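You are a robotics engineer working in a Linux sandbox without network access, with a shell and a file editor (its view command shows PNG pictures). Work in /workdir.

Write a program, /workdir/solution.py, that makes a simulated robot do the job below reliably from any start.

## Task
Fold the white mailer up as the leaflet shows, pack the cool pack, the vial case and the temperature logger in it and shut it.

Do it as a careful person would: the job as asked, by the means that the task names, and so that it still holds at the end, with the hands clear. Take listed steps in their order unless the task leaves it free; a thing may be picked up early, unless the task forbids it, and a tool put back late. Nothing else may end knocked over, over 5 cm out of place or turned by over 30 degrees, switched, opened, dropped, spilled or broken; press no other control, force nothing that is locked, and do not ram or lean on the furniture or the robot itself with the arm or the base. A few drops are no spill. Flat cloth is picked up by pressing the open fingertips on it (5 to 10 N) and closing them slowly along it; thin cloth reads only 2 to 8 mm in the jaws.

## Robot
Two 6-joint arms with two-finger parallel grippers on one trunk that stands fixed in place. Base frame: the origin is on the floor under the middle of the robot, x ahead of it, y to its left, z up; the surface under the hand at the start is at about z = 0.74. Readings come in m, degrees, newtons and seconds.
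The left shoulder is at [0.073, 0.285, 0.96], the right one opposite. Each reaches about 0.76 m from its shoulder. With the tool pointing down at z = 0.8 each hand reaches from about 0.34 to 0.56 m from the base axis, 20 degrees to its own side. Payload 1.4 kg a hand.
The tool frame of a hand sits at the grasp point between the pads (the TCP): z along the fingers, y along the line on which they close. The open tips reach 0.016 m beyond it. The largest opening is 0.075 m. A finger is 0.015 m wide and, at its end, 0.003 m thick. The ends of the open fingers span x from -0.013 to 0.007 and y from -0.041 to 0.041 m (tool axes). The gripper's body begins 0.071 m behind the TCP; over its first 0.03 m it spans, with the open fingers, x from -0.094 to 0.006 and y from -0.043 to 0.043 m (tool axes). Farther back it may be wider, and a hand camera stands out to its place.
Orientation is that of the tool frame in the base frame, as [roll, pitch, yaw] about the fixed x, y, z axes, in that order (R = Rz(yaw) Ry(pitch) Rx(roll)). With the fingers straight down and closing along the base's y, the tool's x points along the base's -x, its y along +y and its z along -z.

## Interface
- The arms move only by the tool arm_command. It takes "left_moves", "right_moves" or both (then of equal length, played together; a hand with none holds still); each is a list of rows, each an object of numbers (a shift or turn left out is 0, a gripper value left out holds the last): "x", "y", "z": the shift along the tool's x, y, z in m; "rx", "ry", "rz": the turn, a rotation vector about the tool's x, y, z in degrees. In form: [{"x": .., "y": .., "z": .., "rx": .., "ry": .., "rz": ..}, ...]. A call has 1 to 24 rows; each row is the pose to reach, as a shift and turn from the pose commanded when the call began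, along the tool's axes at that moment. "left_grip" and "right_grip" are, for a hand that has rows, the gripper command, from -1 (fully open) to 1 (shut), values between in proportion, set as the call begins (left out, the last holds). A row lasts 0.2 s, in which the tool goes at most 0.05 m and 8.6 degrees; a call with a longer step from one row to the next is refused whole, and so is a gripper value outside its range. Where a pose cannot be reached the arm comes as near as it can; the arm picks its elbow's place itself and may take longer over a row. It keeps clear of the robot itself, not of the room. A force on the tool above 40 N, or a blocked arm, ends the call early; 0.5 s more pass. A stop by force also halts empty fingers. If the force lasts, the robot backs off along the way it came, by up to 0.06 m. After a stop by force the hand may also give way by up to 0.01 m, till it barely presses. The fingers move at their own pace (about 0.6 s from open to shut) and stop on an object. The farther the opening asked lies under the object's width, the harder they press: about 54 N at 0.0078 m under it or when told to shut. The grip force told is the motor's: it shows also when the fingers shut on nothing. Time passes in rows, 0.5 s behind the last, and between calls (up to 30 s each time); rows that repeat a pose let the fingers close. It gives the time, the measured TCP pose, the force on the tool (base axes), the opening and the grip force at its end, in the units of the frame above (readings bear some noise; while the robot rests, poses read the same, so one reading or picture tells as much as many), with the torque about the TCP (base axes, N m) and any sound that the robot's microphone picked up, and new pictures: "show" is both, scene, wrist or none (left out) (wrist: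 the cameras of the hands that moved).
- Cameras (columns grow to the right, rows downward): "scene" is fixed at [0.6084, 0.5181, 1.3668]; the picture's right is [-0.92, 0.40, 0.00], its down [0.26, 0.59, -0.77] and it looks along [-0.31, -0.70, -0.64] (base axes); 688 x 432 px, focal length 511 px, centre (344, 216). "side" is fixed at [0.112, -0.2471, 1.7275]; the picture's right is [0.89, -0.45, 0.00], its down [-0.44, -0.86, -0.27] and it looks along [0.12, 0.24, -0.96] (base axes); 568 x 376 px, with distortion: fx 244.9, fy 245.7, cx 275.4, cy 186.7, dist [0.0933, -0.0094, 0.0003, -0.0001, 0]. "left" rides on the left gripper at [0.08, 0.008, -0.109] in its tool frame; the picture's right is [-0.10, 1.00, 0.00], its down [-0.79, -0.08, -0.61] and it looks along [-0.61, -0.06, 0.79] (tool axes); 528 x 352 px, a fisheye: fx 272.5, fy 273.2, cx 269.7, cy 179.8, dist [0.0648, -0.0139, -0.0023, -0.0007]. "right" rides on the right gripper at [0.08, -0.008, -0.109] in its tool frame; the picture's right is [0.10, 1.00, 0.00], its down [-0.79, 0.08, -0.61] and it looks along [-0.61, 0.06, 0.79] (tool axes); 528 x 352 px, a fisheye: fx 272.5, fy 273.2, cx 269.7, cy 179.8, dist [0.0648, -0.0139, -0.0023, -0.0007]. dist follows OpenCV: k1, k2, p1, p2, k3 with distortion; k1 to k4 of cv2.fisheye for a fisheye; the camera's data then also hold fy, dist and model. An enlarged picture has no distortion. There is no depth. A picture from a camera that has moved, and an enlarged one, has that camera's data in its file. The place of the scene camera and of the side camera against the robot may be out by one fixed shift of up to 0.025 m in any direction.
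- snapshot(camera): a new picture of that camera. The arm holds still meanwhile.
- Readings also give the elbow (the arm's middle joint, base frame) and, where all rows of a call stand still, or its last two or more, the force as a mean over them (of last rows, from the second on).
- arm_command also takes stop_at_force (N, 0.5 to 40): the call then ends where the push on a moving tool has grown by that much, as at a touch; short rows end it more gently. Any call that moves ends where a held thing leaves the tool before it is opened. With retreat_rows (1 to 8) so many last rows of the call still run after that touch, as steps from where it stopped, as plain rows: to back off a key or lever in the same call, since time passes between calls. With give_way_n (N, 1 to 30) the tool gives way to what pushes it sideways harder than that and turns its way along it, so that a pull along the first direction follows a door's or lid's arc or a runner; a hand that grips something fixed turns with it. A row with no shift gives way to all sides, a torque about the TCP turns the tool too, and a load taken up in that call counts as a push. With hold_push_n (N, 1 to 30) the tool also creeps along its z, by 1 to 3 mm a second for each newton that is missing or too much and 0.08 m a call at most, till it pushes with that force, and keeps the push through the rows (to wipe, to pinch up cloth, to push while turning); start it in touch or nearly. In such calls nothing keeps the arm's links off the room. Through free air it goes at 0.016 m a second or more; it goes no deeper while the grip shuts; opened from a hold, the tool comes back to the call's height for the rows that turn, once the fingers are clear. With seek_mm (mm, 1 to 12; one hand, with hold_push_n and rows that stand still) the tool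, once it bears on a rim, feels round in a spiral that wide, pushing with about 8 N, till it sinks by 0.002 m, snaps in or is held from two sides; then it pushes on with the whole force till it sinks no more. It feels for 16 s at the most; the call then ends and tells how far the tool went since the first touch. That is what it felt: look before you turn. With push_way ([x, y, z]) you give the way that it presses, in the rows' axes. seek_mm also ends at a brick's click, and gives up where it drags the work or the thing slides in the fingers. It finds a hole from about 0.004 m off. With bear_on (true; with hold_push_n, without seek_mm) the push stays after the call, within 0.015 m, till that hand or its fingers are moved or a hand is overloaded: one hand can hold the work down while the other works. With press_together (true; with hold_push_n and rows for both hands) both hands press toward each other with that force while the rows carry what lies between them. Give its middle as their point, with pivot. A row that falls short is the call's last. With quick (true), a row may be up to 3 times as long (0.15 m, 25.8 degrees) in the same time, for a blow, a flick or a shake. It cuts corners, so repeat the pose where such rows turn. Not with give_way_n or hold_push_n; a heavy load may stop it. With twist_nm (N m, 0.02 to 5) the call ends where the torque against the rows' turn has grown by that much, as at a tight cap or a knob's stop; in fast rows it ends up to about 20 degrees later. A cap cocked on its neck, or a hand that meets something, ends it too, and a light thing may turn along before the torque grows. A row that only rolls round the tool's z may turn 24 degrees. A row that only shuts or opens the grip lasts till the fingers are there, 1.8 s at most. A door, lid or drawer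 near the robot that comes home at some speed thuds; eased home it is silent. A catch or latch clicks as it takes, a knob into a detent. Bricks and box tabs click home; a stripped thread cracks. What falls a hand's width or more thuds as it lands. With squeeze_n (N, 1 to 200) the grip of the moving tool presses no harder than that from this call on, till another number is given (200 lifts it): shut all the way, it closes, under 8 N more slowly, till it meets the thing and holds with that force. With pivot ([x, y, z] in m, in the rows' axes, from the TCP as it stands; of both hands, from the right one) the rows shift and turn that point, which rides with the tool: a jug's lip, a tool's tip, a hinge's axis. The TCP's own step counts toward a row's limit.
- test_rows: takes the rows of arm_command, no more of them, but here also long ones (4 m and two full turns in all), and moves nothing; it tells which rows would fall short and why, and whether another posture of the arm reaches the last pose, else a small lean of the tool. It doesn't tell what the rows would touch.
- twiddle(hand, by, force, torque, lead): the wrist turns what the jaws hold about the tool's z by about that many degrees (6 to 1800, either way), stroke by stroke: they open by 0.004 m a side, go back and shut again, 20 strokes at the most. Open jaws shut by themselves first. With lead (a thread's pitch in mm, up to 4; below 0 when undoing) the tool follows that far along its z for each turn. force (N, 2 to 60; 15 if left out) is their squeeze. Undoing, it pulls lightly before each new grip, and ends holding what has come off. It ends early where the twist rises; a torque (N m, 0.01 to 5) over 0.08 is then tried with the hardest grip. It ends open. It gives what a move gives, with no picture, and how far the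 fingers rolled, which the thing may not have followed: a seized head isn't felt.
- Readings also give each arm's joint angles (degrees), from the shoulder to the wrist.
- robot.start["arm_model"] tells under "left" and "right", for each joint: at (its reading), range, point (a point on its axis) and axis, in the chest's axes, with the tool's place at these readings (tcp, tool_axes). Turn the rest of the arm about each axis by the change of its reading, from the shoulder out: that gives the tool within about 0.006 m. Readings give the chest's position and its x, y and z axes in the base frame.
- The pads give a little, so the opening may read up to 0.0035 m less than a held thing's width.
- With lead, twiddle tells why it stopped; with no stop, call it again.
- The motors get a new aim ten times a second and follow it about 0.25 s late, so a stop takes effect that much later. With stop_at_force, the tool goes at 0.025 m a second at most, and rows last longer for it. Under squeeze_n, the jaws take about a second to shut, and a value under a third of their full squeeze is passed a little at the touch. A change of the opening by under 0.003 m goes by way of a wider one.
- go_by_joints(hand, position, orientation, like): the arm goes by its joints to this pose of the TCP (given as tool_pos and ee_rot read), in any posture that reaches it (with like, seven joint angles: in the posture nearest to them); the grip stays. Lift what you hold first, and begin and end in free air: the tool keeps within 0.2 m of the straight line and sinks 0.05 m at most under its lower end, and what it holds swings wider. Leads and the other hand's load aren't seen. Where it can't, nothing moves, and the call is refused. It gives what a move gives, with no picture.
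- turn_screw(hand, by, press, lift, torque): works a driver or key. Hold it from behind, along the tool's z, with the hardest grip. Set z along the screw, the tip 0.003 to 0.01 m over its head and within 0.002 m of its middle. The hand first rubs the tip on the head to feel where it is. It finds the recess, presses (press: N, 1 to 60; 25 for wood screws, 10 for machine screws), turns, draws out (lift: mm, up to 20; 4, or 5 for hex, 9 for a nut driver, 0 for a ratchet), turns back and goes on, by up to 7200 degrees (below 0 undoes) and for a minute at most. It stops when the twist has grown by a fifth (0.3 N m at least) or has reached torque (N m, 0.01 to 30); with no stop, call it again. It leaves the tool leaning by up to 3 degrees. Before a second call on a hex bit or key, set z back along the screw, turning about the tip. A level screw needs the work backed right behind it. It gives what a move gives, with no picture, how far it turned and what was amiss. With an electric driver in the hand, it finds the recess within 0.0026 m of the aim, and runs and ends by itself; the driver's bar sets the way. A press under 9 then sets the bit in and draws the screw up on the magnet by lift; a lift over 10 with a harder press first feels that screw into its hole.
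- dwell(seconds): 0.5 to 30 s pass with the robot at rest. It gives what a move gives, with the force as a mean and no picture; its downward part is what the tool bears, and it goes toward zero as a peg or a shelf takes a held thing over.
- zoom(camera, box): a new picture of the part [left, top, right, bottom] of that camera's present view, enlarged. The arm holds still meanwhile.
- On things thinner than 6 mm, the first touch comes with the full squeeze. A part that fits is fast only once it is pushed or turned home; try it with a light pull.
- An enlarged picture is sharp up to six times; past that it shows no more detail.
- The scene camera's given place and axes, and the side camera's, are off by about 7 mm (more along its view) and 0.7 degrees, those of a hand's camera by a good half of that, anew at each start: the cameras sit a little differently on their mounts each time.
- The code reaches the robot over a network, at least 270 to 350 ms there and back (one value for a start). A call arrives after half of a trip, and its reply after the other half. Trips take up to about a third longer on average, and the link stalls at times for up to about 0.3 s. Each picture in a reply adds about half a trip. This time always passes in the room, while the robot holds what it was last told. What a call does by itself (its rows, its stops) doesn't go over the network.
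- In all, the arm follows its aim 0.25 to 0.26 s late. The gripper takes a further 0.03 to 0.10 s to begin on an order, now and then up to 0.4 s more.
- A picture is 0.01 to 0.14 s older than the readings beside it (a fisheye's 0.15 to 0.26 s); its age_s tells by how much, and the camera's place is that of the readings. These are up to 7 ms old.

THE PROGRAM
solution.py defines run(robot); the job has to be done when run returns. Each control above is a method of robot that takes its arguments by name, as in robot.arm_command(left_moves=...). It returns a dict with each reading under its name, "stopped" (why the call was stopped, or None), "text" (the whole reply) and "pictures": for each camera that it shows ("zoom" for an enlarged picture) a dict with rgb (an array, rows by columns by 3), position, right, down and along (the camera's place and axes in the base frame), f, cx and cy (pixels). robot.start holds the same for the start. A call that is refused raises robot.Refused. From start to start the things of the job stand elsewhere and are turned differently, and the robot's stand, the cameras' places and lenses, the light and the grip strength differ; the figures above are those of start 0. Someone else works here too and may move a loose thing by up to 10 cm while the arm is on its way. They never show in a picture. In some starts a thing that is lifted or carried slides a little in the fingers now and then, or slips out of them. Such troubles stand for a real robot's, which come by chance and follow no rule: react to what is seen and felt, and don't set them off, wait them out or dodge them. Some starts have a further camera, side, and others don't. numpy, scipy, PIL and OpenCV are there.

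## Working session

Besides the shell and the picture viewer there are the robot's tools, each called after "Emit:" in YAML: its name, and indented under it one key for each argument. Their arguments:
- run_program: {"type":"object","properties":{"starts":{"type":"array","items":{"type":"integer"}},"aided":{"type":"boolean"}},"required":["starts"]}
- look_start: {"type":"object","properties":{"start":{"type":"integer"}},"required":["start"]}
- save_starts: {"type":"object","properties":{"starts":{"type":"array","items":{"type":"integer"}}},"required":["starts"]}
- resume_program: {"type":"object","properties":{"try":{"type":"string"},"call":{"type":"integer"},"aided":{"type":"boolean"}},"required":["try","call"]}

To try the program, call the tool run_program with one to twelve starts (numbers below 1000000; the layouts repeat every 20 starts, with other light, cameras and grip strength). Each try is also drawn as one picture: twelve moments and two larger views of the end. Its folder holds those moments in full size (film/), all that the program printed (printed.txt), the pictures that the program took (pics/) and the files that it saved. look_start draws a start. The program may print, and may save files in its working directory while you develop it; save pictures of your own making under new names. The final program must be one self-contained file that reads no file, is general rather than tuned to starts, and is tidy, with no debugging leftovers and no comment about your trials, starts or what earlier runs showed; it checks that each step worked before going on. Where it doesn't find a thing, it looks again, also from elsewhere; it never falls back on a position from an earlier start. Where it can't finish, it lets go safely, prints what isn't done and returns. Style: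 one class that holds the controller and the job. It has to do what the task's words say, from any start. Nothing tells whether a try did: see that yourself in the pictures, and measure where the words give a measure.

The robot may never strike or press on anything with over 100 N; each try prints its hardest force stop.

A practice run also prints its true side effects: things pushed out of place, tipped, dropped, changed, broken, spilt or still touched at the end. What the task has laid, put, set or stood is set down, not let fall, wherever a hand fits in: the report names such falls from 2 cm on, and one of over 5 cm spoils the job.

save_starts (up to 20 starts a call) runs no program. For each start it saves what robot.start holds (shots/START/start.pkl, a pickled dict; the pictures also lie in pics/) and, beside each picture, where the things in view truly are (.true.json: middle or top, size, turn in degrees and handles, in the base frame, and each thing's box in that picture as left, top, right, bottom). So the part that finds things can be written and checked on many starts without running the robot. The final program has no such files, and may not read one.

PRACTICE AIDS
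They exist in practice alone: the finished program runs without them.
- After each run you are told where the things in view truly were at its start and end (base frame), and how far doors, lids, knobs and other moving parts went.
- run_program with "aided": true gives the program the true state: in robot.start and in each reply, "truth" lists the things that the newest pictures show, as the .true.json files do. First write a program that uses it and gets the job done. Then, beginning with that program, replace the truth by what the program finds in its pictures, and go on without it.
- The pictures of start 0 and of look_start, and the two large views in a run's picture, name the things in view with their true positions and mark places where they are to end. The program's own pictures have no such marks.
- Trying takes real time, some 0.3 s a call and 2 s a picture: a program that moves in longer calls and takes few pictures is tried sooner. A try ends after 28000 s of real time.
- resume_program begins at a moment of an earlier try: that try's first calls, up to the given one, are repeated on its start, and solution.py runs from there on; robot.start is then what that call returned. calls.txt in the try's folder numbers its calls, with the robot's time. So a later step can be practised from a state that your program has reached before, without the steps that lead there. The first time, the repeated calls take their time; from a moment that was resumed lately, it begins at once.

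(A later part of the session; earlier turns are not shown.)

```bash
cd /workdir; awk '/^== 172 raise_walls/,/^230 /' runs/064_start21/log.txt | grep -E -A16 '^  look' | cut -c1-220 | tail -17; echo; for f in runs/06[134]_start*/log.txt; do awk -v f=$f '/^== .* raise_walls/{on=1} /^== .* turn_ears/{on=0} on && match($0,/dp\[[^]]*\]/){s=substr($0,RSTART+3,RLENGTH-4); n=split(s,a," "); y=a[3]<0?-a[3]:a[3]; if(y>m){m=y; l=$1" "$2" "$3}} END{if(m>4) print f,m,l}' $f; done
```

```text
  look [402.6 -44.4  -0.6] err [-0.8  0.3  0.2] sh 0.79 8s F=82 B=78 Lfe=-38 Lbe=-32 Li=14 Rfe=85 Rbe=99/92 Rw=13 Ri=14 amiss ['Lfe', 'Rbe']
== 209 look t=528.5 real=914
210 holding:1449 l [-72.4 247.5 150.8] e[ 0.3 -1.8  0.8] |  
211 right_wall:1411 r [29.5 71.9 34.7] e[ 0.8 -0.1  2.1] w36 |  
212 right_wall:1412 r [29.1 89.7 33.1] e[0.4 1.2 0.5] w3 g22 | Rbe=90 
213 right_wall:1413 r [27.8 86.7 33.1] e[ 5.7 -1.8  6.7] F[ 0. -0. -7.] w3 g23 | B=84 F=84 
214 right_wall:1414 r [29.7 90.2 32.4] e[6.2 1.7 4.3] w3 g22 | B=83 
215 right_wall:1415 r [24.8 89.6 27.7] e[ 1.3  1.1 -0.5] w36 |  
216 right_wall:1416 r [22.5 73.8 73.4] e[-1.   1.8 -4.7] w36 |  
217 right_wall:1411 r [-25.8  70.7  32.6] e[ 0.9 -1.3  2.9] w36 |  
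218 right_wall:1412 r [-26.7  88.4  29.8] e[-0.1 -0.1  0.2] w3 g13 | Rfe=90 
219 right_wall:1413 r [-22.2  87.5  25.7] e[ 0.9 -1.   1. ] F[ 0. -0. -7.] w3 g13 | F=92 
220 right_wall:1414 r [-22.9  87.7  27.6] e[ 1.8 -0.8  0.5] w3 g13 | F=89 dp[ 2.5  1.1 -0. ]
221 right_wall:1415 r [-25.2  88.6  26.1] e[-0.5  0.1 -1. ] w36 | Rfe=86 dp[ 2.5  1.1 -0. ]
222 right_wall:1416 r [-25.6  73.7  73.1] e[-0.9  1.7 -4. ] w36 |  dp[ 2.5  1.1 -0. ]
223 hold:1429 r [ -0.9  71.  103.6] e[-3.9  1.  -4.2] w40 |  dp[ 2.5  1.1 -0. ]
224 hold:1430 r [ 4.1 68.8 17.5] e[ 1.1 -1.2  2.7] w40 |  dp[ 2.5  1.1 -0. ]

runs/064_start21/log.txt 13.2 234 fold_ears:1581 l
```

```bash
cd /workdir; grep -E '^22[5-9] ' runs/064_start21/log.txt | cut -c1-220; echo; for s in 13 23 33; do awk '/^== .* raise_walls/{on=1} on && / l \[/ && /fold_ears/{c++} c==1' runs/064_start$s/log.txt | head -5| cut -c1-200; echo; done
```

```text
225 hold:1431 r [ 2.7 88.3 15.5] e[-0.3 -0.2  0.7] w2 g32 | Rfe=90 dp[2.1 1.6 0.4]
226 hold:1432 r [ 2.9 86.5 14.6] e[-0.1 -2.  -0.2] F[  0.  -0. -14.] w2 g32 |  dp[2.1 1.6 0.4]
227 fold_ears:1578 l [99.8 97.9 22.7] e[2.  0.9 4.7] (r e[-0.8 -1.6 -0.6] f[ 0.2  1.1 13.5]) |  dp[2.  1.5 0.5]
228 push_round:1500 l [ 46.7 125.6  13.7] e[-5.2 -2.2 -4.3] F[-1.2 -0.2  0. ] | Lbe=7 Rfe=86 Rbe=85 dp[-4.6  3.8  3.8]
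229 push_round:1500 l [ 28.7 118.6  15.2] e[ 3.5  1.8 -2.8] F[-0.3 -0.5  0. ] | Lbe=30 Rfe=84 Rbe=82 dp[-8.1  4.8  6. ]

234 fold_ears:1578 l [98.9 98.5 21.2] e[0.9 2.  3.2] (r e[-0.9 -2.8  0.5] f[-0.2  0.3 12.8]) |  dp[ 1.   2.  -0.6]
235 push_round:1500 l [ 47.4 126.4  14.4] e[-4.8 -1.4 -3.6] F[-1.2 -0.2  0. ] | Lbe=26 dp[-0.3  1.9  0.1]
236 push_round:1500 l [ 27.3 119.4  15.8] e[ 1.5  2.  -2.2] F[-0.3 -0.5  0. ] | Lbe=52 dp[-0.2  2.   0.1]
237 push_round:1500 l [17.5 98.4 16.7] e[ 2.4  0.7 -1.3] F[-0.1 -0.9  0. ] | Lbe=83 dp[-0.2  2.   0.1]
238 push_round:1500 l [17.5 86.3 17.6] e[ 3.   0.2 -0.4] F[ 0.3 -1.6  0. ] | Lbe=102 dp[-0.2  2.   0.1]

232 fold_ears:1578 l [98.9 91.1 20.4] e[-0.8 -1.3  2.4] (r e[ 2.4 -0.3  0.5] f[ 1.4  0.1 12.4]) |  dp[1.7 1.6 0.2]
233 push_round:1500 l [ 48.9 125.1  13.6] e[-5.3 -2.7 -4.4] F[-1.2 -0.2  0. ] | Lbe=22 dp[0.6 1.5 0.6]
234 push_round:1500 l [ 27.6 119.1  14.6] e[ 0.7  0.6 -3.4] F[-0.4 -0.5  0. ] | Lbe=50 
235 push_round:1500 l [17.5 98.4 15. ] e[ 2.5  0.7 -3. ] F[-0.1 -0.7  0. ] | Lbe=84 
236 push_round:1500 l [16.3 86.9 15.6] e[ 1.8  0.8 -2.4] F[ 0.3 -1.4  0. ] | Lbe=102 

231 fold_ears:1578 l [ 99.9 101.8  21.2] e[3.6 1.4 3.2] (r e[ 0.  -2.2 -1.1] f[ 1.4  1.1 11.8]) | Rbe=88 dp[0.6 3.2 0.6]
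232 push_round:1500 l [ 45.  126.8  14.8] e[-4.9 -1.  -3.2] F[-1.2 -0.3  0. ] | Rfe=88 Lbe=22 Rbe=87 dp[-1.8  3.6  2.1]
233 push_round:1500 l [ 26.7 117.1  15.3] e[ 2.7  1.6 -2.7] F[-0.3 -0.5  0. ] | Lbe=52 dp[-2.2  3.6  2.4]
234 push_round:1500 l [18.7 97.5 16.6] e[ 3.9  1.7 -1.4] F[-0. -1.  0.] | Lbe=88 dp[-2.2  3.6  2.4]
235 push_round:1500 l [19.5 87.7 16.8] e[ 5.   1.6 -1.2] F[ 0.5 -2.3  0. ] | Lbe=109 dp[-2.2  3.6  2.4]
```

```bash
cd /workdir; cat g3.py; python g3.py 'runs/06[34]*' | cut -c1-150
```

```text
import re,glob,sys
# F/B (estimated at last look, and true where fresh) at each side fold, whether right_wall was used
for f in sorted(glob.glob(sys.argv[1]+'/log.txt')):
    cur={}; out=[]; last=None; rw=0
    for l in open(f):
        if l.startswith('  look'):
            m=re.search(r' F=(\S+) B=(\S+)',l)
            if m and 'lid' or m: last=(m[1],m[2]) if m else last
            if m and float(m[2].split('/')[0])>60 and not any('L' in o for o in out): out.append(f'{m[1]},{m[2]}')
        if '|' not in l or l.startswith('  '): continue
        for k,v in re.findall(r'\b([FB])=(-?\d+)',l.split('|')[1]): cur[k]=int(v)
        m=re.match(r'(\d+) (\w+):(\d+) ([lr])',l)
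        if m and m[2]=='right_wall': rw+=1
        elif rw: out.append(f'rw{rw//6}'); rw=0
        if m and m[2]=='raise_side' and prev!='raise_side': out.append(f"[{m[4].upper()} {cur.get('F')},{cur.get('B')}]")
        if m and 'click' in l: out.append('*')
        if m: prev=m[2]
    print(f.split('/')[1],*out)
063_start1 79,92 82,77 rw2 89,85 rw1 [L 89,84] * [R 89,84] *
063_start13
063_start14 80,93 80,91 83,81 rw2 90,82 89,82 rw1 [L 89,84] * [R 89,84] *
063_start15 80,92 83,78 rw2 90,81 rw1 [L 89,83] * [R 89,83] [R 89,83] *
063_start16 80,94 84,79 rw2 91,85 [L 92,87]
063_start19 80,92 82,77 rw2 89,84 rw1 [L 89,85] * [R 89,85] *
063_start2 80,93 83,78 82,78 rw2 90,84 rw1 [L 90,83] * [R 90,83] *
063_start25 80,93 83,79 rw2 90,85 90,85 rw1 [L 89,84] * [R 89,84] *
063_start38 79,91 83,76 rw2 88,82 rw1 [L 88,83] * [R 88,83] *
063_start4 80,91 82,76 rw2 90,83 rw1 [L 89,83] * [R 89,83] *
063_start7 79,93 80,79 rw2 88,86 [L 87,86] * [R 87,86] *
063_start8 79,93 82,78 rw2 90,80 rw1 [L 89,83] * [R 89,83] *
064_start1
064_start13 80,93 84,78 rw2 91,83 rw2 [L 83,86] * [R 83,86] *
064_start14 80,93 82,80 rw2 90,82 90,82 rw1 [L 90,84] * [R 90,84] *
064_start15 80,93 82,78 rw2 89,85 [L 88,86] * [R 88,86] *
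064_start16 80,94 83,80 rw2 91,86 rw1 [L 82,86] * [R 84,88] *
064_start21 80,93 82,78 rw2 90,83 rw2 [L 82,85] rw1 [L 87,84] rw1 [L 89,85] rw1 [L 87,85]
064_start23 78,94 80,81 rw2 87,85 [L 86,85] * [R 86,85] *
064_start33 80,92 83,77 rw2 90,83 rw1 [L 90,84] * [R 90,84] *
064_start34 79,92 79,91 83,77 rw2 89,82 89,82 rw1 [L 88,83] * [R 88,83] *
064_start36 80,94 84,80 rw2 91,83 rw2 [L 82,84] * [R 82,84] *
064_start38 80,91 83,77 rw2 89,83 rw1 [L 90,84] * [R 90,84] *
064_start8
```

```bash
cd /workdir; grep -m1 -B9 -A4 'clear_hands the right' runs/064_start14/log.txt | cut -c1-200; echo ...; grep -E 'item temp|park|drag' runs/064_start14/log.txt | tail -12| cut -c1-150; echo; grep -m1 -B5 -A1 'clear_hands the right' runs/064_start13/log.txt | cut -c1-230; grep '^near' runs/064_start1[34]/log.txt
```

```text
  item temperature logger [ 332.1 -402.6  146.3] err [ 2.4 -4.8 -0.2]
361 step_aside:1161 l [-59.  276.4 160.9] e[ 0.8 -2.2  0.9] w75 |  
362 step_aside:1161 l [-59.  276.4 160.9] e[ 0.8 -2.2  0.9] w75 |  
363 travel:1135 r [-62.3 394.5  71.8] e[2.2 0.1 2.2] w75 |  
  item temperature logger [ 328.1 -402.7  146.6] err [-1.5 -4.9  0.1]
364 pick:1178 r [-74.4 403.9  36.1] e[ 0.5 -0.2  3.5] w75 |  
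365 pick:1179 r [-73.3 404.7   7.5] e[1.6 0.6 2.8] w75 |  
366 pick:1180 r [-74.8 404.1   6.3] e[0.1 0.  1.6] w58 g16 |  
367 pick:1183 r [-76.8 402.9  30.3] e[-1.9 -1.1 -2.4] w58 g17 |  
  clear_hands the right hand can't reach that far
368 put_back:1215 r [-77.5 402.4  90.2] e[-2.6 -1.7 -2.5] w58 g17 |  
369 set_down:1201 r [-73.7 403.5  19. ] e[ 1.2 -0.6  2.4] w58 g16 |  
370 set_down:1202 r [-77.  403.3   6.1] e[-2.1 -0.7  1.4] F[ 0. -0. -2.] w58 g17 |  
371 release:1194 r [-76.5 402.9   5.8] e[-1.6 -1.1  1.2] w75 |  
...
324 drag:1288 l [-145.5  373.3   81.5] e[-1.   0.4 -2.5] |  
325 park:1267 l [-145.3  372.2   83. ] e[-0.9 -0.7 -1. ] w75 |  
  item temperature logger [ 332.1 -402.6  146.3] err [ 2.4 -4.8 -0.2]
  item temperature logger [ 328.1 -402.7  146.6] err [-1.5 -4.9  0.1]
  item temperature logger [ 326.3 -402.5  146.6] err [-1.4 -5.7  0.1]
  item temperature logger [ 324.8 -402.4  146.6] err [-1.9 -5.6  0.1]
  item temperature logger [ 325.9 -399.9  145.4] err [ 0.2 -2.1 -1.1]
417 drag:1287 r [-22.6 399.4  16.9] e[-10.4  -1.4  -1.1] F[ 0. -0. -5.] |  
418 drag:1288 r [-15.5 401.   79.9] e[-3.3  0.2 -3.1] |  
419 park:1267 r [-13.3 400.2  82.1] e[-1.1 -0.6 -0.9] w75 |  
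  item temperature logger [ 381.7 -397.6  145.9] err [ 2.  -2.4 -0.6]
  item temperature logger [ 381.9 -400.5  146.4] err [ 2.2 -5.2 -0.1]

412 push_round:1500 r [ 14.4  97.4 108.6] e[ 2.2 -0.2  0.1] F[-0.9 -2.4  0. ] w50 | Rw=72 
413 push_round:1500 r [ 13.2  82.3 110. ] e[ 1.4 -0.6  1.5] F[ 0.1 -2.6  0. ] w50 | Rw=94 
414 push_round:1500 r [ 18.3  69.1 111. ] e[0.6 1.4 2.5] F[ 1.  -2.3  0. ] w50 | Rw=115 
415 fold_wing:1712 (l e[1.6 1.3 0. ] f[-1.5  0.9 14.1]) r [ 59.2  61.4 115.2] e[13.2 17.1  6.8] w11 g3 | Rw=163 dp[4.8 2.6 2.4]
416 fold_wing:1713 r [ 59.5  64.3 114.3] e[13.4 20.   5.9] w60 | Rw=130 dp[5.2 2.7 2.7] right hand out of reach, approached as far as the arm can: row 1 (row 1: the arm can't take that pose from this posture; short by 0.0 m and 3.
  clear_hands the right hand fell short of its pose
417 try_to:1295 l [-11.8  94.1  37. ] e[-3.5  3.3 -4.1] w29 | Rw=120 Lt=78 lid=2 Lw=89 dp[13.2  4.8  2.7]
runs/064_start13/log.txt:near 195.0 far 645.0 left 505.0
runs/064_start14/log.txt:near 145.0 far 540.0 left 495.0
```

```bash
cd /workdir; git status 2>/dev/null | head -1; grep -h 'fold_wing:1712' runs/064_start*/log.txt | sed 's/([lr] e[^)]*)//' | cut -c1-130; grep -o 'right hand out of reach.*' runs/064_start13/log.txt | cut -c1-400; grep -n 'hold_flat("left", -18' src/e_folds.py
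```

```text
397 fold_wing:1712 l [ 50.3  54.4 111.8] e[ 4.  10.1  3.4] w11 g4 | Lw=172 lid=1 
415 fold_wing:1712  r [ 59.2  61.4 115.2] e[13.2 17.1  6.8] w11 g3 | Rw=163 dp[4.8 2.6 2.4]
447 fold_wing:1712 l [ 51.8  53.5 111.9] e[6.  9.2 3.4] w11  | Lw=172 lid=1 dp[ 2.1 -3.3 -1.8]
465 fold_wing:1712  r [ 50.4  54.6 112.2] e[ 4.4 10.3  3.7] w11 g3 | Rw=172 lid=1 
408 fold_wing:1712 l [ 49.6  54.7 110.4] e[ 3.9 10.4  1.9] w11 g4 | Lw=172 lid=1 
426 fold_wing:1712 r [ 49.7  54.1 111.4] e[4.1 9.8 2.9] w11 | Rw=172 lid=1 
408 fold_wing:1712 l [ 48.4  52.8 111.6] e[-0.6  8.5  3.3] w12 g5 | Lw=172 lid=-0 
426 fold_wing:1712 r [ 50.   53.7 110.2] e[1.3 9.4 1.9] w12 g5 | Rw=172 lid=-1 
387 fold_wing:1712 l [ 50.8  56.6 109.2] e[ 4.3 12.3  0.7] w11 g3  | Lw=172 lid=-1 dp[ 3.1 -1.2 -0.7] stopped in row 9 (left hand)
388 fold_wing:1712 r [-7.8 85.7 41.9] e[2.2 0.5 0.9] F[  0.  -0. -14.] w8 g35 |  dp[ 2.1 -1.2 -0.7]
389 fold_wing:1712 l [ 50.9  55.  108.5] e[ 4.4 10.7  0.1] w11 g4  |  dp[ 3.  -1.2 -1.7]
409 fold_wing:1712  r [ 48.8  51.5 114.6] e[2.9 7.2 6.1] w12 g5 | Rw=172 lid=-0 dp[2.4 1.2 0.5]
404 fold_wing:1712 l [ 49.4  54.9 112.6] e[ 3.5 10.6  4.1] w11 g3  | Lw=172 lid=1 dp[ 1.5 -0.4 -1.1]
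423 fold_wing:1712  r [ 46.6  47.7 111.4] e[0.5 3.4 2.9] w12 g6 | Rw=172 Lt=81 lid=4 dp[-1.5  1.1 -1.4]
489 fold_wing:1712 l [ 39.4  51.4 110.3] e[-6.3  7.1  1.8] w11  | Lw=168 lid=1 dp[-3.1 -5.9  3.2] head pan, tilt: [-0.2, 69.4] sto
490 fold_wing:1712 r [-10.5  88.   40.5] e[-0.5  2.8 -0.5] F[  0.  -0. -14.] w9 g34 |  dp[-1.8 -5.4  2.2] head pan, tilt: [-0.2, 6
491 fold_wing:1712 l [ 43.2  47.  108.6] e[-2.6  2.7  0.1] w10 g18  | Lw=172 dp[-1.8 -6.9  2.2] head pan, tilt: [-0.2, 69.4]
511 fold_wing:1712 r [ 50.9  52.3 111.3] e[5.7 8.  2.8] w12 g4 | Rw=172 lid=3 dp[2.5 1.7 1.5] head pan, tilt: [-0.2, 69.4]
395 fold_wing:1712 l [ 49.6  52.5 110.4] e[0.9 8.2 2.1] w12 g3  | Lw=172 lid=-1 dp[ 1.6 -1.  -0.9]
413 fold_wing:1712  r [ 50.7  54.  110. ] e[1.9 9.7 1.7] w12 g3 | Rw=172 lid=-0 
467 fold_wing:1712 l [ 50.4  54.  111. ] e[3.9 9.7 2.5] w12 g2  | Lw=172 lid=2 
485 fold_wing:1712 r [ 50.3  55.2 110.7] e[ 3.5 10.9  2.3] w11 g2 | Rw=172 lid=1 
right hand out of reach, approached as far as the arm can: row 1 (row 1: the arm can't take that pose from this posture; short by 0.0 m and 3.0 degrees)
155:        self.hold_flat("left", -18 + lean / 4, 70, 40, 44, front=lean)
```

```bash
cd /workdir; cat > /tmp/s.py <<'E'
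import re,glob,numpy as np,collections,sys
np.set_printoptions(precision=0,suppress=True,linewidth=200)
fn=sys.argv[1]; S=collections.defaultdict(list)
for f in sorted(glob.glob(sys.argv[2]+'/log.txt')):
    k=0; prev=None
    for l in open(f):
        m=re.match(r'(\d+) (\w+):(\d+) ',l)
        if not m: continue
        if m[2]!=fn:
            if m[2] not in sys.argv[3:]: k=0
            continue
        body=re.sub(r'\([lr] e[^)]*\)','',l.split('|')[0]); e=re.search(r' e\[([^]]*)\]',body); w=re.search(r' w(\d+)',body)
        if e: S[k].append((np.array(e[1].split(),float),int(w[1]) if w else 0,f.split('/')[1][:11].replace('_start',':')+f.split('/')[1][11:],m[1]))
        k+=1
for k,v in S.items():
    E=np.array([x[0] for x in v]); n=np.linalg.norm(E,axis=1); o=np.argsort(-n)[:5]
    print(k,len(v),'med',np.median(E,0),'w',np.percentile([x[1] for x in v],[0,10,50,90,100]),'top',*[f'{n[i]:.0f}@{v[i][2]}' for i in o])
E
python /tmp/s.py fold_side 'runs/06[34]*'; python /tmp/s.py shut_lid 'runs/06[34]*'
```

```text
0 46 med [-1. -2.  2.] w [36. 63. 64. 64. 64.] top 10@063:16 9@064:21 9@063:16 8@063:16 8@064:21
1 46 med [-1. -2.  3.] w [36. 64. 64. 64. 64.] top 9@064:21 8@063:16 8@064:21 8@064:21 8@063:16
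2 46 med [-2. -2.  1.] w [36. 63. 64. 64. 65.] top 12@064:21 12@064:21 11@064:21 11@064:21 11@063:25
3 46 med [-4. -1. -4.] w [50. 64. 64. 64. 65.] top 17@064:21 16@064:21 16@064:21 15@063:16 15@063:25
4 46 med [-5. -0. -6.] w [43. 64. 64. 64. 65.] top 22@064:16 22@063:25 22@064:21 21@064:21 21@064:21
5 46 med [ -8.   3. -11.] w [ 2. 64. 64. 64. 65.] top 27@063:25 26@063:25 25@064:16 25@064:21 25@064:21
6 46 med [-10.  -1.  -6.] w [11. 49. 50. 50. 50.] top 41@064:21 41@064:21 38@064:21 37@064:21 19@064:16
7 45 med [-9.  0. -6.] w [ 8. 42. 44. 44. 47.] top 43@064:21 40@064:21 40@064:21 17@063:25 16@064:23
8 42 med [-7. -2. -2.] w [12. 39. 40. 40. 41.] top 49@064:21 30@064:21 13@064:23 12@063:25 12@064:38
9 42 med [-1. -2.  0.] w [ 0. 15. 18. 20. 21.] top 60@064:21 7@063:1 7@063:7 7@064:33 6@064:21
10 41 med [-2.  0.  2.] w [ 0.  9.  9. 17. 20.] top 52@064:21 17@064:21 8@063:7 8@064:14 7@064:15
0 20 med [0. 0. 1.] w [50. 50. 50. 50. 50.] top 5@064:36 4@064:38 3@064:23 3@063:38 3@063:25
1 20 med [5. 3. 4.] w [50. 50. 50. 50. 51.] top 36@063:38 14@064:38 10@063:19 9@064:14 9@064:23
2 20 med [-6.  2. -4.] w [50. 50. 50. 50. 51.] top 20@064:38 14@064:23 13@064:16 13@063:19 12@064:14
3 20 med [ 2.  2. -0.] w [41. 50. 50. 50. 51.] top 36@064:38 7@063:38 7@063:19 6@064:14 6@063:2
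4 20 med [3. 2. 0.] w [41. 50. 50. 50. 51.] top 15@064:38 9@064:23 7@063:7 7@063:19 7@064:36
5 20 med [-0.  3. -1.] w [41. 50. 50. 50. 51.] top 13@064:38 7@063:19 6@063:38 5@063:15 5@063:8
6 20 med [-1.  4. -1.] w [41. 41. 41. 42. 42.] top 14@064:38 8@063:19 7@064:38 6@064:15 6@064:14
7 20 med [-0.  6.  3.] w [41. 41. 41. 42. 42.] top 17@064:38 10@063:19 8@063:4 8@064:14 8@063:38
8 20 med [-0.  4.  1.] w [40. 41. 41. 42. 42.] top 15@064:38 11@064:38 9@063:19 8@064:36 8@063:15
9 20 med [-0.  4.  1.] w [39. 41. 41. 42. 42.] top 16@064:38 11@064:38 8@063:15 8@063:19 8@064:36
10 20 med [ 2.  4. -3.] w [41. 41. 42. 43. 47.] top 34@064:38 24@064:38 12@064:34 9@063:38 8@063:15
11 20 med [ 3.  4. -2.] w [39. 41. 41. 42. 55.] top 35@064:38 13@064:38 10@064:34 9@063:4 8@064:36
12 20 med [ 3.  4. -2.] w [25. 41. 41. 42. 64.] top 32@064:38 9@064:34 8@063:4 8@064:38 7@063:19
13 20 med [-1.  1. -2.] w [26. 45. 47. 48. 72.] top 38@063:38 37@064:38 20@064:38 8@064:16 7@064:36
14 20 med [-0.  2. -3.] w [41. 53. 55. 56. 72.] top 61@064:38 32@063:38 16@064:38 9@064:36 7@064:16
15 19 med [ 0.  2. -4.] w [25. 61. 64. 64. 65.] top 25@063:38 11@064:38 9@063:38 9@064:16 7@063:4
16 19 med [ 1.  3. -2.] w [42. 69. 72. 72. 72.] top 20@063:38 9@064:38 7@063:4 6@063:1 5@064:15
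17 19 med [ 1.  3. -2.] w [26. 70. 72. 72. 73.] top 20@063:38 9@064:38 7@063:4 6@064:15 6@064:36
18 2 med [5. 4. 0.] w [41. 44. 56. 69. 72.] top 7@063:1 5@064:36
19 1 med [ 4.  3. -1.] w [72. 72. 72. 72. 72.] top 5@064:36
```

```bash
cd /workdir; wc -l src/*; cat src/e_folds.py
```

```text
   299 src/a_base.py
    74 src/b_course.py
   328 src/b_vision.py
   391 src/c_control.py
   289 src/d_items.py
   383 src/e_folds.py
    99 src/f_job.py
     4 src/z_run.py
  1867 total

    # ------------------------------------------------------------ holding the mailer and pushing its flaps

    def bear(self, hand, way, width, over=55):
        """Comes down gently on a waypoint and takes up its push."""
        self.move(hand, self.shifted(hand, over * UP, way), width=width, squeeze_n=200)
        self.settle(hand, self.shifted(hand, 10 * UP, way))
        self.move(hand, self.shifted(hand, 0 * UP, way), step=7)
        self.move(hand, way, step=15, hold=1)

    def hold_flat(self, hand, u, v, width, out, force=20.0, front=0, over=55, forward=0, x=V):
        """Presses with the fingertips on card that lies on the table."""
        way = self.way(hand, (u, v, 1 + 6.5 * sin(out)), tilt(front, out), x, -force * UP)
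        self.bear(hand, way._replace(point=way.point + forward * np.sign(-way.pose[0, 1]) * V), width, over)

    def gripping(self, hand, u, w, width, front, force=0.0):
        """The waypoint at which the jaws stand astride what is upright on the hand's side."""
        return self.straddling(hand, (90 - width / 2, w), 0, width, (0, -force), front=front, u=u)

    def right_wall(self, hand, wall):
        """Takes a leaning wall by its ear and sets it all but upright."""
        sign, lean, goal = (1, 51, 90) if wall == "back" else (-1, 18, 87)

        def on_ear(angle, width, force=0.0, over=0.0):
            u, w = (51.5, 1.5) + 22 * ray(angle) + 28 * ray(angle + 90)
            return self.gripping(hand, sign * u, w + over, width, lean + sign * (angle - 90), force)

        start = self.angles[wall]
        beyond, force = (goal + 4, 7) if start < goal else (goal - 7, 0)
        self.move(hand, on_ear(start, 36, over=60), on_ear(start, 36), width=36, hold=1)
        self.move(hand, on_ear(start, 3), width=0, squeeze_n=12, hold=4)
        self.move(hand, on_ear(start, 3, force / 2), on_ear(beyond, 3, force), step=10, hold=1)
        self.move(hand, on_ear(goal if force else beyond + 4, 3))
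        self.move(hand, self.arms[hand].way, width=36, squeeze_n=200, hold=2)
        self.move(hand, on_ear(goal, 36, over=50))

    def hold(self, hand):
        """Holds the mailer by the base, by both ears of this side, or by its finished wall."""
        if min(self.angles[f"{hand} {wall} ear"] for wall in WALLS) < EAR_ANGLE:
            self.move(hand, self.way(hand, (-30, 150, 150), tilt(18, 30), V), width=0)
            self.hold_flat(hand, 18, 36, 0, 30, 16, front=18, over=95)
            return
        locked = self.is_locked(hand)
        for wall in WALLS:  # leaning out, a wall's ears bar the inner walls; leaning in, the front wall itself does
            if not locked and not 85 < self.angles[wall] < (90.3 if wall == "front" else 99):
                self.right_wall(hand, wall)
        u, w, thickness, lean = (-10, 38, 9.6, 30) if locked else (3, 12, 3, 28)
        self.move(hand, self.gripping(hand, u, 105, 40, lean), width=40)
        self.move(hand, self.gripping(hand, u, w, 40, lean), hold=1)
        self.move(hand, self.gripping(hand, u, w, thickness, lean), width=0, squeeze_n=30, hold=4)
        self.move(hand, self.gripping(hand, u, w, thickness, lean, 14), hold=1)

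    def hold_top(self, hand):
        """Presses one fingertip on a finished side wall, just outside the path of the lid's wing."""
        self.move(hand, self.straddling(hand, (130, 110), 45, 24, front=0, u=-20), width=24)
        self.bear(hand, self.straddling(hand, (90, 62), 45, 24, (-1.5, -20), front=0, u=-20), 24, 18)

    def let_go(self, hand):
        if not self.arms[hand].way.force.any():
            return
        self.move(hand, self.shifted(hand, 0 * UP))
        if self.opening(hand) > 1.5:
            self.move(hand, self.arms[hand].way, width=40, hold=2, squeeze_n=200)
        self.retire(hand, 100)

    def holding(self, action, hand):
        """One hand acts while the other holds the mailer."""
        self.move(hand, self.home(hand), width=0)
        self.hold(OTHER[hand])
        action(hand)
        self.let_go(OTHER[hand])

    def retire(self, hand, height=0):
        self.move(hand, *self.lifting(hand, height), self.home(hand))

    def pry(self, hand, crease, outward, length, x, squeeze, roll, pitch=0):
        """Lifts the edge of a flap that lies flat.

        One finger holds the card inside the crease, the other is shut on the cut edge, and the hand rolls
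        about the first.
        """
        def stance(inset, angle, force=0.0, outer=0.0, width=OPEN):
            z = (outward * sin(angle) - UP * cos(angle)) * cos(pitch) - x * sin(pitch)
            spot = np.array([*crease, 3 + 6.5 * sin(pitch)]) + (length - inset) * outward
            way = self.way(hand, spot, z, x, -force * UP, finger=-outward, width=width)
            return way._replace(point=way.point * [1, 1 - 2 * outer, 1])  # the outer finger's share of the push

        level = -2.3  # the outer fingertip lies on the table, lower than the inner one by the card's thickness
        self.move(OTHER[hand], self.home(OTHER[hand]))
        outer, harder = PRY_VARIANTS[self.attempt % len(PRY_VARIANTS)]
        self.bear(hand, stance(OPEN - 4, level, PRY_PUSH, outer), OPEN, 42)
        self.move(hand, stance(OPEN - 5, level, PRY_PUSH, outer, OPEN - 2), width=0, squeeze_n=squeeze + harder, hold=3)
        width = max(self.opening(hand), 60)
        self.move(hand, *(stance(width, angle, PRY_PUSH, -0.09, width)
                          for angle in np.linspace(level, roll, int(np.ceil((roll - level) / 8.2)) + 1)[1:]),
                  step=50, twist=8.5)
        self.move(hand, stance(width, roll, PRY_PUSH / 2, 0, width), stance(width, roll / 2, 3, 0, width),
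                  width=OPEN, squeeze_n=200)
        self.move(hand, self.shifted(hand, 42 * UP, stance(OPEN - 4, 0)))

    def pushing(self, hand, fold, angle, force=0.0, gap=0.0, radius=None):
        """The waypoint at which the shut fingers bear on a flap that stands at this angle."""
        planned, front, out, _, dig, _ = course(fold, angle)
        radius = planned if radius is None else radius
        along, normal = heading(fold, angle), heading(fold, angle + 90)
        fingers = FINGERS @ axes(tilt(front, out), fold.x).T
        touching = ((fingers @ along <= max(fold.length - radius, 1)) & (fingers[:, 2] <= fold.top - fold.crease[2]))
        tip = fold.crease + radius * along - (1.5 + gap + (fingers[touching] @ normal).max()) * normal
        tip[2] = max(tip[2], -fingers[:, 2].min())
        return self.way(hand, tip, tilt(front, out), fold.x, force * normal - (force > 0) * dig * along)

    def push_round(self, hand, fold, angle, goal, waypoint=None):
        """Pushes a flap round to an angle, harder wherever it lags behind the fingers' path."""
        waypoint = waypoint or self.pushing
        force, slipped = fold.force, 0.0
        for _ in range(25):
            aim = min(angle + course(fold, angle)[5], goal)
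            way = waypoint(hand, fold, aim, force, radius=course(fold, aim)[0] + slipped)
            self.move(hand, way, step=12, hold=1)
            planned, reached = (complex(*(np.array([fold.flat, fold.raised]) @ (tip - fold.crease)))
                                for tip in (self.tip(hand, way.pose), self.tip(hand)))
            lag = np.angle(planned / reached)
            angle = aim - np.degrees(lag)
            limit = course(fold, angle)[3]
            if angle > goal - fold.slack or (aim == goal and force >= limit):
                return
            behind = lag * abs(reached) / max(self.softness(hand, heading(fold, angle + 90)), 1.2)
            force = float(np.clip(force + (1.8 if angle > goal - 25 else 0.8) * behind, 0.5, limit))
            slipped += abs(reached) - abs(planned)
            slipped -= np.clip(slipped, -fold.slip, fold.slip)

    def ease_back(self, hand, fold, *angles):
        self.move(hand, *(self.pushing(hand, fold, angle) for angle in angles))

    # ------------------------------------------------------------ the front and back walls and their ears

    def pry_wing(self):
        self.pry("right", (170, 82.3), V, 50.2, -U, 9, 22, pitch=22)

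    def pry_front(self):
        self.pry("right", (-51.5, 30), -U, 59, V, 11, 22)

    def pry_side(self, hand):
        self.pry(hand, (-25, 159), V, 57.5, -U, 10, 38)

    def raise_lid(self):
        """Shovels one finger in under the pried wing and swings lid and back wall up."""
        def shovel(angle, v, over=0.0, lift=0.0, push=0.0):
            along, normal = heading(BACK_WALL, angle), heading(BACK_WALL, angle + 90)
            slant = turn(UP, np.radians(np.interp(angle, [15, 60, 104], [14, 0, -5])))  # spares room at both ends
            return self.way("right", 51.5 * U + 118 * along + over * normal + v * V, slant @ tilt(0, 64),
                            slant @ -along, lift * normal - push * V, finger=-normal, width=OPEN)

        lean = np.interp(self.place[0], [255, 300, 360], [-7, 7, 18])  # clear of the robot's plate and of the lid
        self.hold_flat("left", -18 + lean / 4, 70, 40, 44, front=lean)
        height = np.clip(1.5 + 25 * sin(self.angles["right wing"]), 5, 9)  # a tip that rubs on the table would jam
        self.move("right", shovel(0, 150, 40), shovel(0, 146, 16), width=OPEN)
        self.settle("right", shovel(0, 143, height), UP, 1)
        self.move("right", self.shifted("right", 25 * self.box[:3, 1]), shovel(0, 85, height + 1, 0.3, 1),
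                  shovel(0, 66, height + 2, 0.5, 2), shovel(15, 66, 0, 2, 1), step=9)
        self.move("right", *(shovel(angle, 66, 0, 2.5) for angle in (30, 45, 60, 75, 90, 104)), step=20)
        self.move("right", *(shovel(angle, 66) for angle in (90, 75, 60, 46)), shovel(46, 160))
        self.move("right", self.way("right", (60, 230, 140), tilt(0, 40), -U))
        self.move("left", *self.lifting("left", 60))

    def fold_front(self):
        start = max(8, self.angles["front"] - 20)
        entry = self.pushing("right", FRONT_WALL, start, radius=69)
        self.move("right", self.shifted("right", 40 * UP, entry), width=0)
        self.hold_flat("left", 27, 45, 28, 42, 26, forward=10)
        self.move("right", entry, step=12, hold=1)
        self.move("right", self.pushing("right", FRONT_WALL, start, 0.3), step=10, hold=1)
        self.push_round("right", FRONT_WALL, start, 157)
        self.ease_back("right", FRONT_WALL, 145, 130, 110, 90, 70)
        self.move("right", self.way("right", (-100, 80, 110), tilt(33, 18), V), self.home("right"))
        self.move("left", *self.lifting("left", 70))

    def fold_back(self):
        start = np.clip(self.angles["back"] - 17, 25, 65)
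        entry = self.pushing("right", BACK_WALL, start)
        aside = self.way("right", (51.5 + 100 * cos(start), 165, 100 * sin(start) - 6), tilt(14, 48), -U)
        self.move("left", self.way("left", (-40, 190, 120), tilt(0, 20), -U))
        self.hold_flat("left", -10, 148, OPEN, 28, 18, x=-V)
        self.move("right", self.way("right", (60, 220, 130), tilt(10, 40), -U), aside, entry, width=0)
        self.push_round("right", BACK_WALL, start + 4, 161)
        self.ease_back("right", BACK_WALL, 145, 130, 110, 90, 70)
        self.move("right", self.shifted("right", -135 * self.box[:3, 1]), self.way("right", (20, 230, 130), tilt(0, 45), -U))
        self.move("left", *self.lifting("left", 40), self.way("left", (-40, 200, 130), tilt(0, 20), -U))

    def fold_ears(self, hand):
        """Folds both ears of one side in, far enough for them to spring back along the base's edge."""
        back, front = (self.angles[f"{hand} {wall} ear"] for wall in WALLS)
        if back < 35:
            start = min(back, -20) - 12
            entry = self.pushing(hand, BACK_EAR_START, start, gap=8)
            aside = self.shifted(hand, SIDE[hand] * 55 * self.box[:3, 1] + 12 * UP, entry)
            self.move(hand, self.way(hand, (40, 210, 100), tilt(0, 50), BACK_EAR_START.x), aside, entry)
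            self.push_round(hand, BACK_EAR_START, start + 20, 102)
            self.ease_back(hand, BACK_EAR_START, 80, 55, 30)
            self.move(hand, self.way(hand, (25, 175, 45), tilt(10, 50), BACK_EAR_START.x))
        if back < EAR_ANGLE:
            self.move(hand, self.way(hand, (15, 200, 60), tilt(22, 45), V), self.way(hand, (45, 155, 28), tilt(22, 45), V),
                      self.pushing(hand, BACK_EAR, 15, gap=3))
            self.push_round(hand, BACK_EAR, 40, 170)
            self.ease_back(hand, BACK_EAR, 140, 115, 90, 70)
            self.move(hand, *self.lifting(hand, 55))
        if front < EAR_ANGLE:
            entry = self.pushing(hand, FRONT_EAR, min(front - 22, 20), gap=5)
            self.move(hand, self.shifted(hand, 70 * UP, entry), entry)
            self.push_round(hand, FRONT_EAR, min(front - 7, 35), 168)
            self.ease_back(hand, FRONT_EAR, 140, 115, 90, 70)
        self.retire(hand, 65)

    # ------------------------------------------------------------ the side walls

    def straddling(self, hand, spot, out, width, force=(0, 0), front=40, u=18):
        """The waypoint at which the jaws open across a side wall, with the inner finger's pad at (v, w)."""
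        z = np.array([sin(front), -sin(out) * cos(front), -cos(out) * cos(front)])
        tip = np.array(spot) + 6 * sin(front) * ray(90 - out)
        return self.way(hand, (u, *tip), z, -U, (0, *force), finger=-V, width=width)

    def raise_side(self, hand):
        """Shovels the shut fingers in under a side, raises it and opens the jaws on the way."""
        def raising(angle, radius, out, width, force, front, u):
            return self.straddling(hand, (93.4, 1.5) + radius * ray(angle), out, width, force * ray(angle + 90), front, u)

        height = np.clip(30 * sin(self.side_angle(hand)), 4.5, 8)  # midway between the table and the lifted edge
        self.move(hand, self.straddling(hand, (236, 60), 50, 0, front=12, u=0))
        self.settle(hand, self.straddling(hand, (230, height), 58, 0, front=12, u=0), UP, 3)
        self.move(hand, self.shifted(hand, 2 * UP - 24 * SIDE[hand] * self.box[:3, 1]), step=12)  # it dips on the way
        self.move(hand, raising(12, 108, 58, 0, 1, 12, 0), raising(30, 102, 52, 0, 1, 24, 5),
                  raising(40, 100, 46, 0, 1, 30, 10), step=20)
        self.move(hand, raising(55, 94, 44, 64, 1, 36, 10), width=64, hold=2)
        self.move(hand, raising(65, 80, 42, 64, 1, 40, 14), raising(78, 72, 42, 64, 1, 40, 18), step=20)
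        self.settle(hand, raising(90, 74, 42, 64, 2, 40, 18), UP, 2.5)

    def right_side(self, hand):
        """Cages the upper edge of a half-rolled side that has sprung back, and sets it upright."""
        def caging(angle, force=0.0):
            out = np.interp(angle, [50, 90], [50, 38])
            pad = (93.4, 1.5) + 48 * ray(angle) + 1.5 * ray(angle - 90)
            return self.straddling(hand, pad - 36 * ray(-out), out, 36, force * ray(angle + 90),
                                   np.interp(angle, [50, 90], [28, 40]))

        angles = np.linspace(min(self.angles[hand + " wall"], 80) - 8, 92, 4)
        first = caging(angles[0])
        self.move(hand, self.shifted(hand, -50 * first.pose[:3, 2], first), width=36)
        self.move(hand, first, *(caging(angle, 2) for angle in angles[1:]), step=14, hold=1)

    def fold_side(self, hand):
        """Raises a side wall, rolls its inner wall over the ears and works the tab into its slot."""
        self.clicked = False
        if self.side_angle(hand) - self.angles[hand + " wall"] < 55:
            self.raise_side(hand)
            rolling = ROLLING
        else:
            self.right_side(hand)
            rolling = ROLLING[3:]
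        for top, radius, out, force, drag in rolling:
            along, normal, width = ray(110 + top), ray(200 + top), self.arms[hand].width
            spot = WALL_TOP + 6.6 * ray(90 + top) + radius * along - 1.5 * normal
            self.move(hand, self.straddling(hand, spot, out, width, force * normal + drag * along), step=12, hold=1)
        for angle, radius, out, width, force in ((205, 38, 24, 50, 2.5), (215, 40, 16, 44, 2.5), (230, 44, 6, 40, 2)):
            normal = ray(angle + 90)
            spot = (WALL_TOP + 6.6 * ray(45 + angle / 2) + radius * ray(angle)
                    - (1.5 + 3 * max(0, sin(angle + out))) * normal)
            self.move(hand, self.straddling(hand, spot, out, width, force * normal - (3, 0)),
                      width=width, step=12, hold=1, squeeze_n=25)
        self.move(hand, self.straddling(hand, (73, 18), 0, 22, (-1, 0)), self.straddling(hand, (85.3, 20), 7, 9.6),
                  width=0, step=20, hold=4)
        self.move(hand, self.straddling(hand, (85.3, 19), 0, 9.6), step=12, hold=2)
        self.let_go(OTHER[hand])
        self.latch(hand)

    def latch(self, hand):
        """Rolls the hand that pinches a side wall inward, which draws the inner wall down until its tab clicks."""
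        for out, force, squeeze in LATCHING:
            if not self.clicked:
                self.move(hand, self.straddling(hand, (85.3, 19), out, 9.6, (0, -force)), width=0, step=12, hold=2,
                          squeeze_n=squeeze)
        self.move(hand, self.straddling(hand, (85.3, 19), 0, 9.6), step=12, hold=1)
        if self.clicked:  # the next look checks that the wall stays up
            self.angles.update({f"{hand} {part}": angle for part, angle in LOCKED_SIDE.items()})
            self.move(hand, self.arms[hand].way, width=max(35, self.opening(hand) + 20), hold=2, squeeze_n=200)
            self.retire(hand, 70)
        else:  # the side springs open, and would hang in jaws that aren't wide open
            self.move(hand, self.straddling(hand, (62, 35), 15, OPEN), self.straddling(hand, (58, 62), 42, OPEN),
                      self.straddling(hand, (102, 112), 42, OPEN), self.home(hand), width=OPEN, step=15, squeeze_n=200)

    # ------------------------------------------------------------ packing

    def pack(self, name):
        if name not in self.items:
            self.seek_item(name)
        hand = self.hand_for(name)
        grasp = self.pick(hand, name, packing_grasps(name))
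        if grasp is None:
            self.park(name, distances([apply(self.box, grid([-100, 130], [-160, 160], [0]))]))
            return
        entry, slot, roll = SLOTS[name]

        def over(u, v, height, roll):
            place = pose((u, v, 3 + height + grasp.width / 2 * abs(sin(roll))), turn(U, np.radians(roll)))
            return Way(self.box @ place @ pose(NO_PUSH, turn(UP, np.radians(grasp.yaw))) @ grasp.tool, NO_PUSH, FINGERTIP)

        self.move(hand, self.shifted(hand, 60 * UP), self.way(hand, (-25, 250, 90), tilt(PACKING_LEAN), -U),
                  over(-15, entry, 85, 0), over(-4, entry, 70, roll), step=25)
        self.settle(hand, over(0, entry, 30, roll))
        if entry != slot:
            self.move(hand, over(2, entry, 4, roll), step=12)
        self.set_down(over(3, slot, 0, roll), grasp.width + 8, 85 * UP - 12 * self.box[:3, 0], 3 if entry != slot else 12)
        del self.items[name]

    # ------------------------------------------------------------ the lid

    def fold_wing(self, hand):
        """Pushes a wing round with the front finger and pinches it flat against the upright lid."""
        def pad(forward, v, width, force=NO_PUSH):
            return self.way(hand, wing.crease + forward * wing.raised + v * V, (sin(10), -sin(68), -cos(68)), -UP,
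                            force, finger=-U, width=width)

        def waypoint(_, fold, angle, force, radius):
            lean = np.interp(angle, [70, 115], [6, 0])  # the lid gives way until the wing is upright
            v, forward = radius * ray(angle) - np.interp(angle, [0, 90], [4.5, 1.5]) * ray(angle + 90)
            return pad(lean + forward, v, 50, force * heading(fold, angle + 90))

        wing = WING._replace(crease=np.insert(lid_point(89 + self.angles["lid"], 89, 48), 1, 82.3))
        outside = self.way(hand, (20, 200, 170), (0.2, -1, -0.8), V - UP)
        self.move(hand, outside, pad(-30, 100, 50), pad(-30, 39, 50), width=50)
        self.push_round(hand, wing, 0, 120, waypoint)
        self.move(hand, pad(30, -28, 42, -2 * V), pad(8, -38, 11), width=11, step=8, hold=3)
        self.move(hand, pad(8, -38, 11), width=60, hold=2)
        self.move(hand, pad(50, -5, 60), pad(50, 100, 60), outside, self.home(hand))

    def fold_tuck(self, hand):
        """Clamps the tuck flap from the side and rolls it forward over the lid's edge."""
        def clamp(angle, back=0.0, off=0.0):
            along = np.insert(ray(86 + angle), 1, 0)
            z = -unit(V + along)
            return self.way(hand, np.insert(lid_point(86 - back, 86), 1, 36) + 24 * along - off * z, z, V)

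        # The lid is leant back at the end, since the wrist can't roll farther.
        rolled = {angle: clamp(angle, 22 * max(0, angle - 45) / 35) for angle in (15, 30, 45, 52, 60, 75, 80)}
        back = 86 - self.angles["back"] - self.angles["lid"]
        start = self.angles["tuck"] - back
        self.move(hand, self.way(hand, (0, 220, 220), (0.3, -1, -1), V), clamp(start, back, 60), width=60)
        self.move(hand, clamp(start, back), hold=1)
        self.move(hand, clamp(start, back), width=0, hold=4, squeeze_n=40)
        self.move(hand, *(rolled[angle] for angle in (15, 30, 45, 60, 75, 80) if angle > start), hold=1)
        self.move(hand, *(rolled[angle] for angle in (75, 60, 52)))
        self.move(hand, clamp(52, 3), width=40, hold=2, squeeze_n=200)
        self.move(hand, clamp(52, 3, 70), self.home(hand))

    def shut_lid(self, hand):
        """Swings the lid down with the tuck flap caged between the fingers, so that it goes in behind the wall."""
        def jaws(spot, lean, width, force=(0, 0), finger=-U, v=-8):
            z = (sin(lean) * cos(18), -sin(18), -cos(lean) * cos(18))
            u, w = spot + 6 * sin(18) * ray(90 + lean)
            return self.way(hand, (u, v, w), z, V, (force[0], 0, force[1]), finger=finger, width=width)

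        holder = OTHER[hand]
        self.hold_top(holder)
        start, bent = self.angles["back"] + self.angles["lid"], self.angles["tuck"]
        rest = 89 + self.angles["lid"], bent + 2
        first, lean, width, _ = tuck_push(start, bent, 40, False, rest)
        self.move(hand, jaws(np.array([-20, 215]), 10, width, v=120),
                  jaws(first + 20 * ray(start + bent - 70), lean + 6, width, v=10), width=width)
        trim = np.zeros(2)
        for lid, tuck, radius, caged in SHUTTING:
            if tuck < bent:
                continue
            spot, lean, width, force = tuck_push(max(lid, start + 1), tuck, radius, caged, rest)
            self.move(hand, jaws(spot, lean, width, force + trim), width=width, step=12, hold=1)
            lag = self.tip(hand, self.arms[hand].way.pose) - self.tip(hand)
            trim = np.clip(trim + lag[[0, 2]] * (0.16, 0.22), -3, 3)
            if apart(self.measured(holder), self.arms[holder].way.pose)[0] > 20:
                raise RuntimeError("the holding hand has slipped")
        for lid, lean, width, force in PRESSING:
            normal = ray(lid - 90)
            self.move(hand, jaws(lid_point(lid, 90, 62) + 1.5 * normal, lean, width, -force * normal, finger=U),
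                      width=width, step=14, hold=1)
        self.retire(hand, 60)
        self.retire(holder, 50)
```

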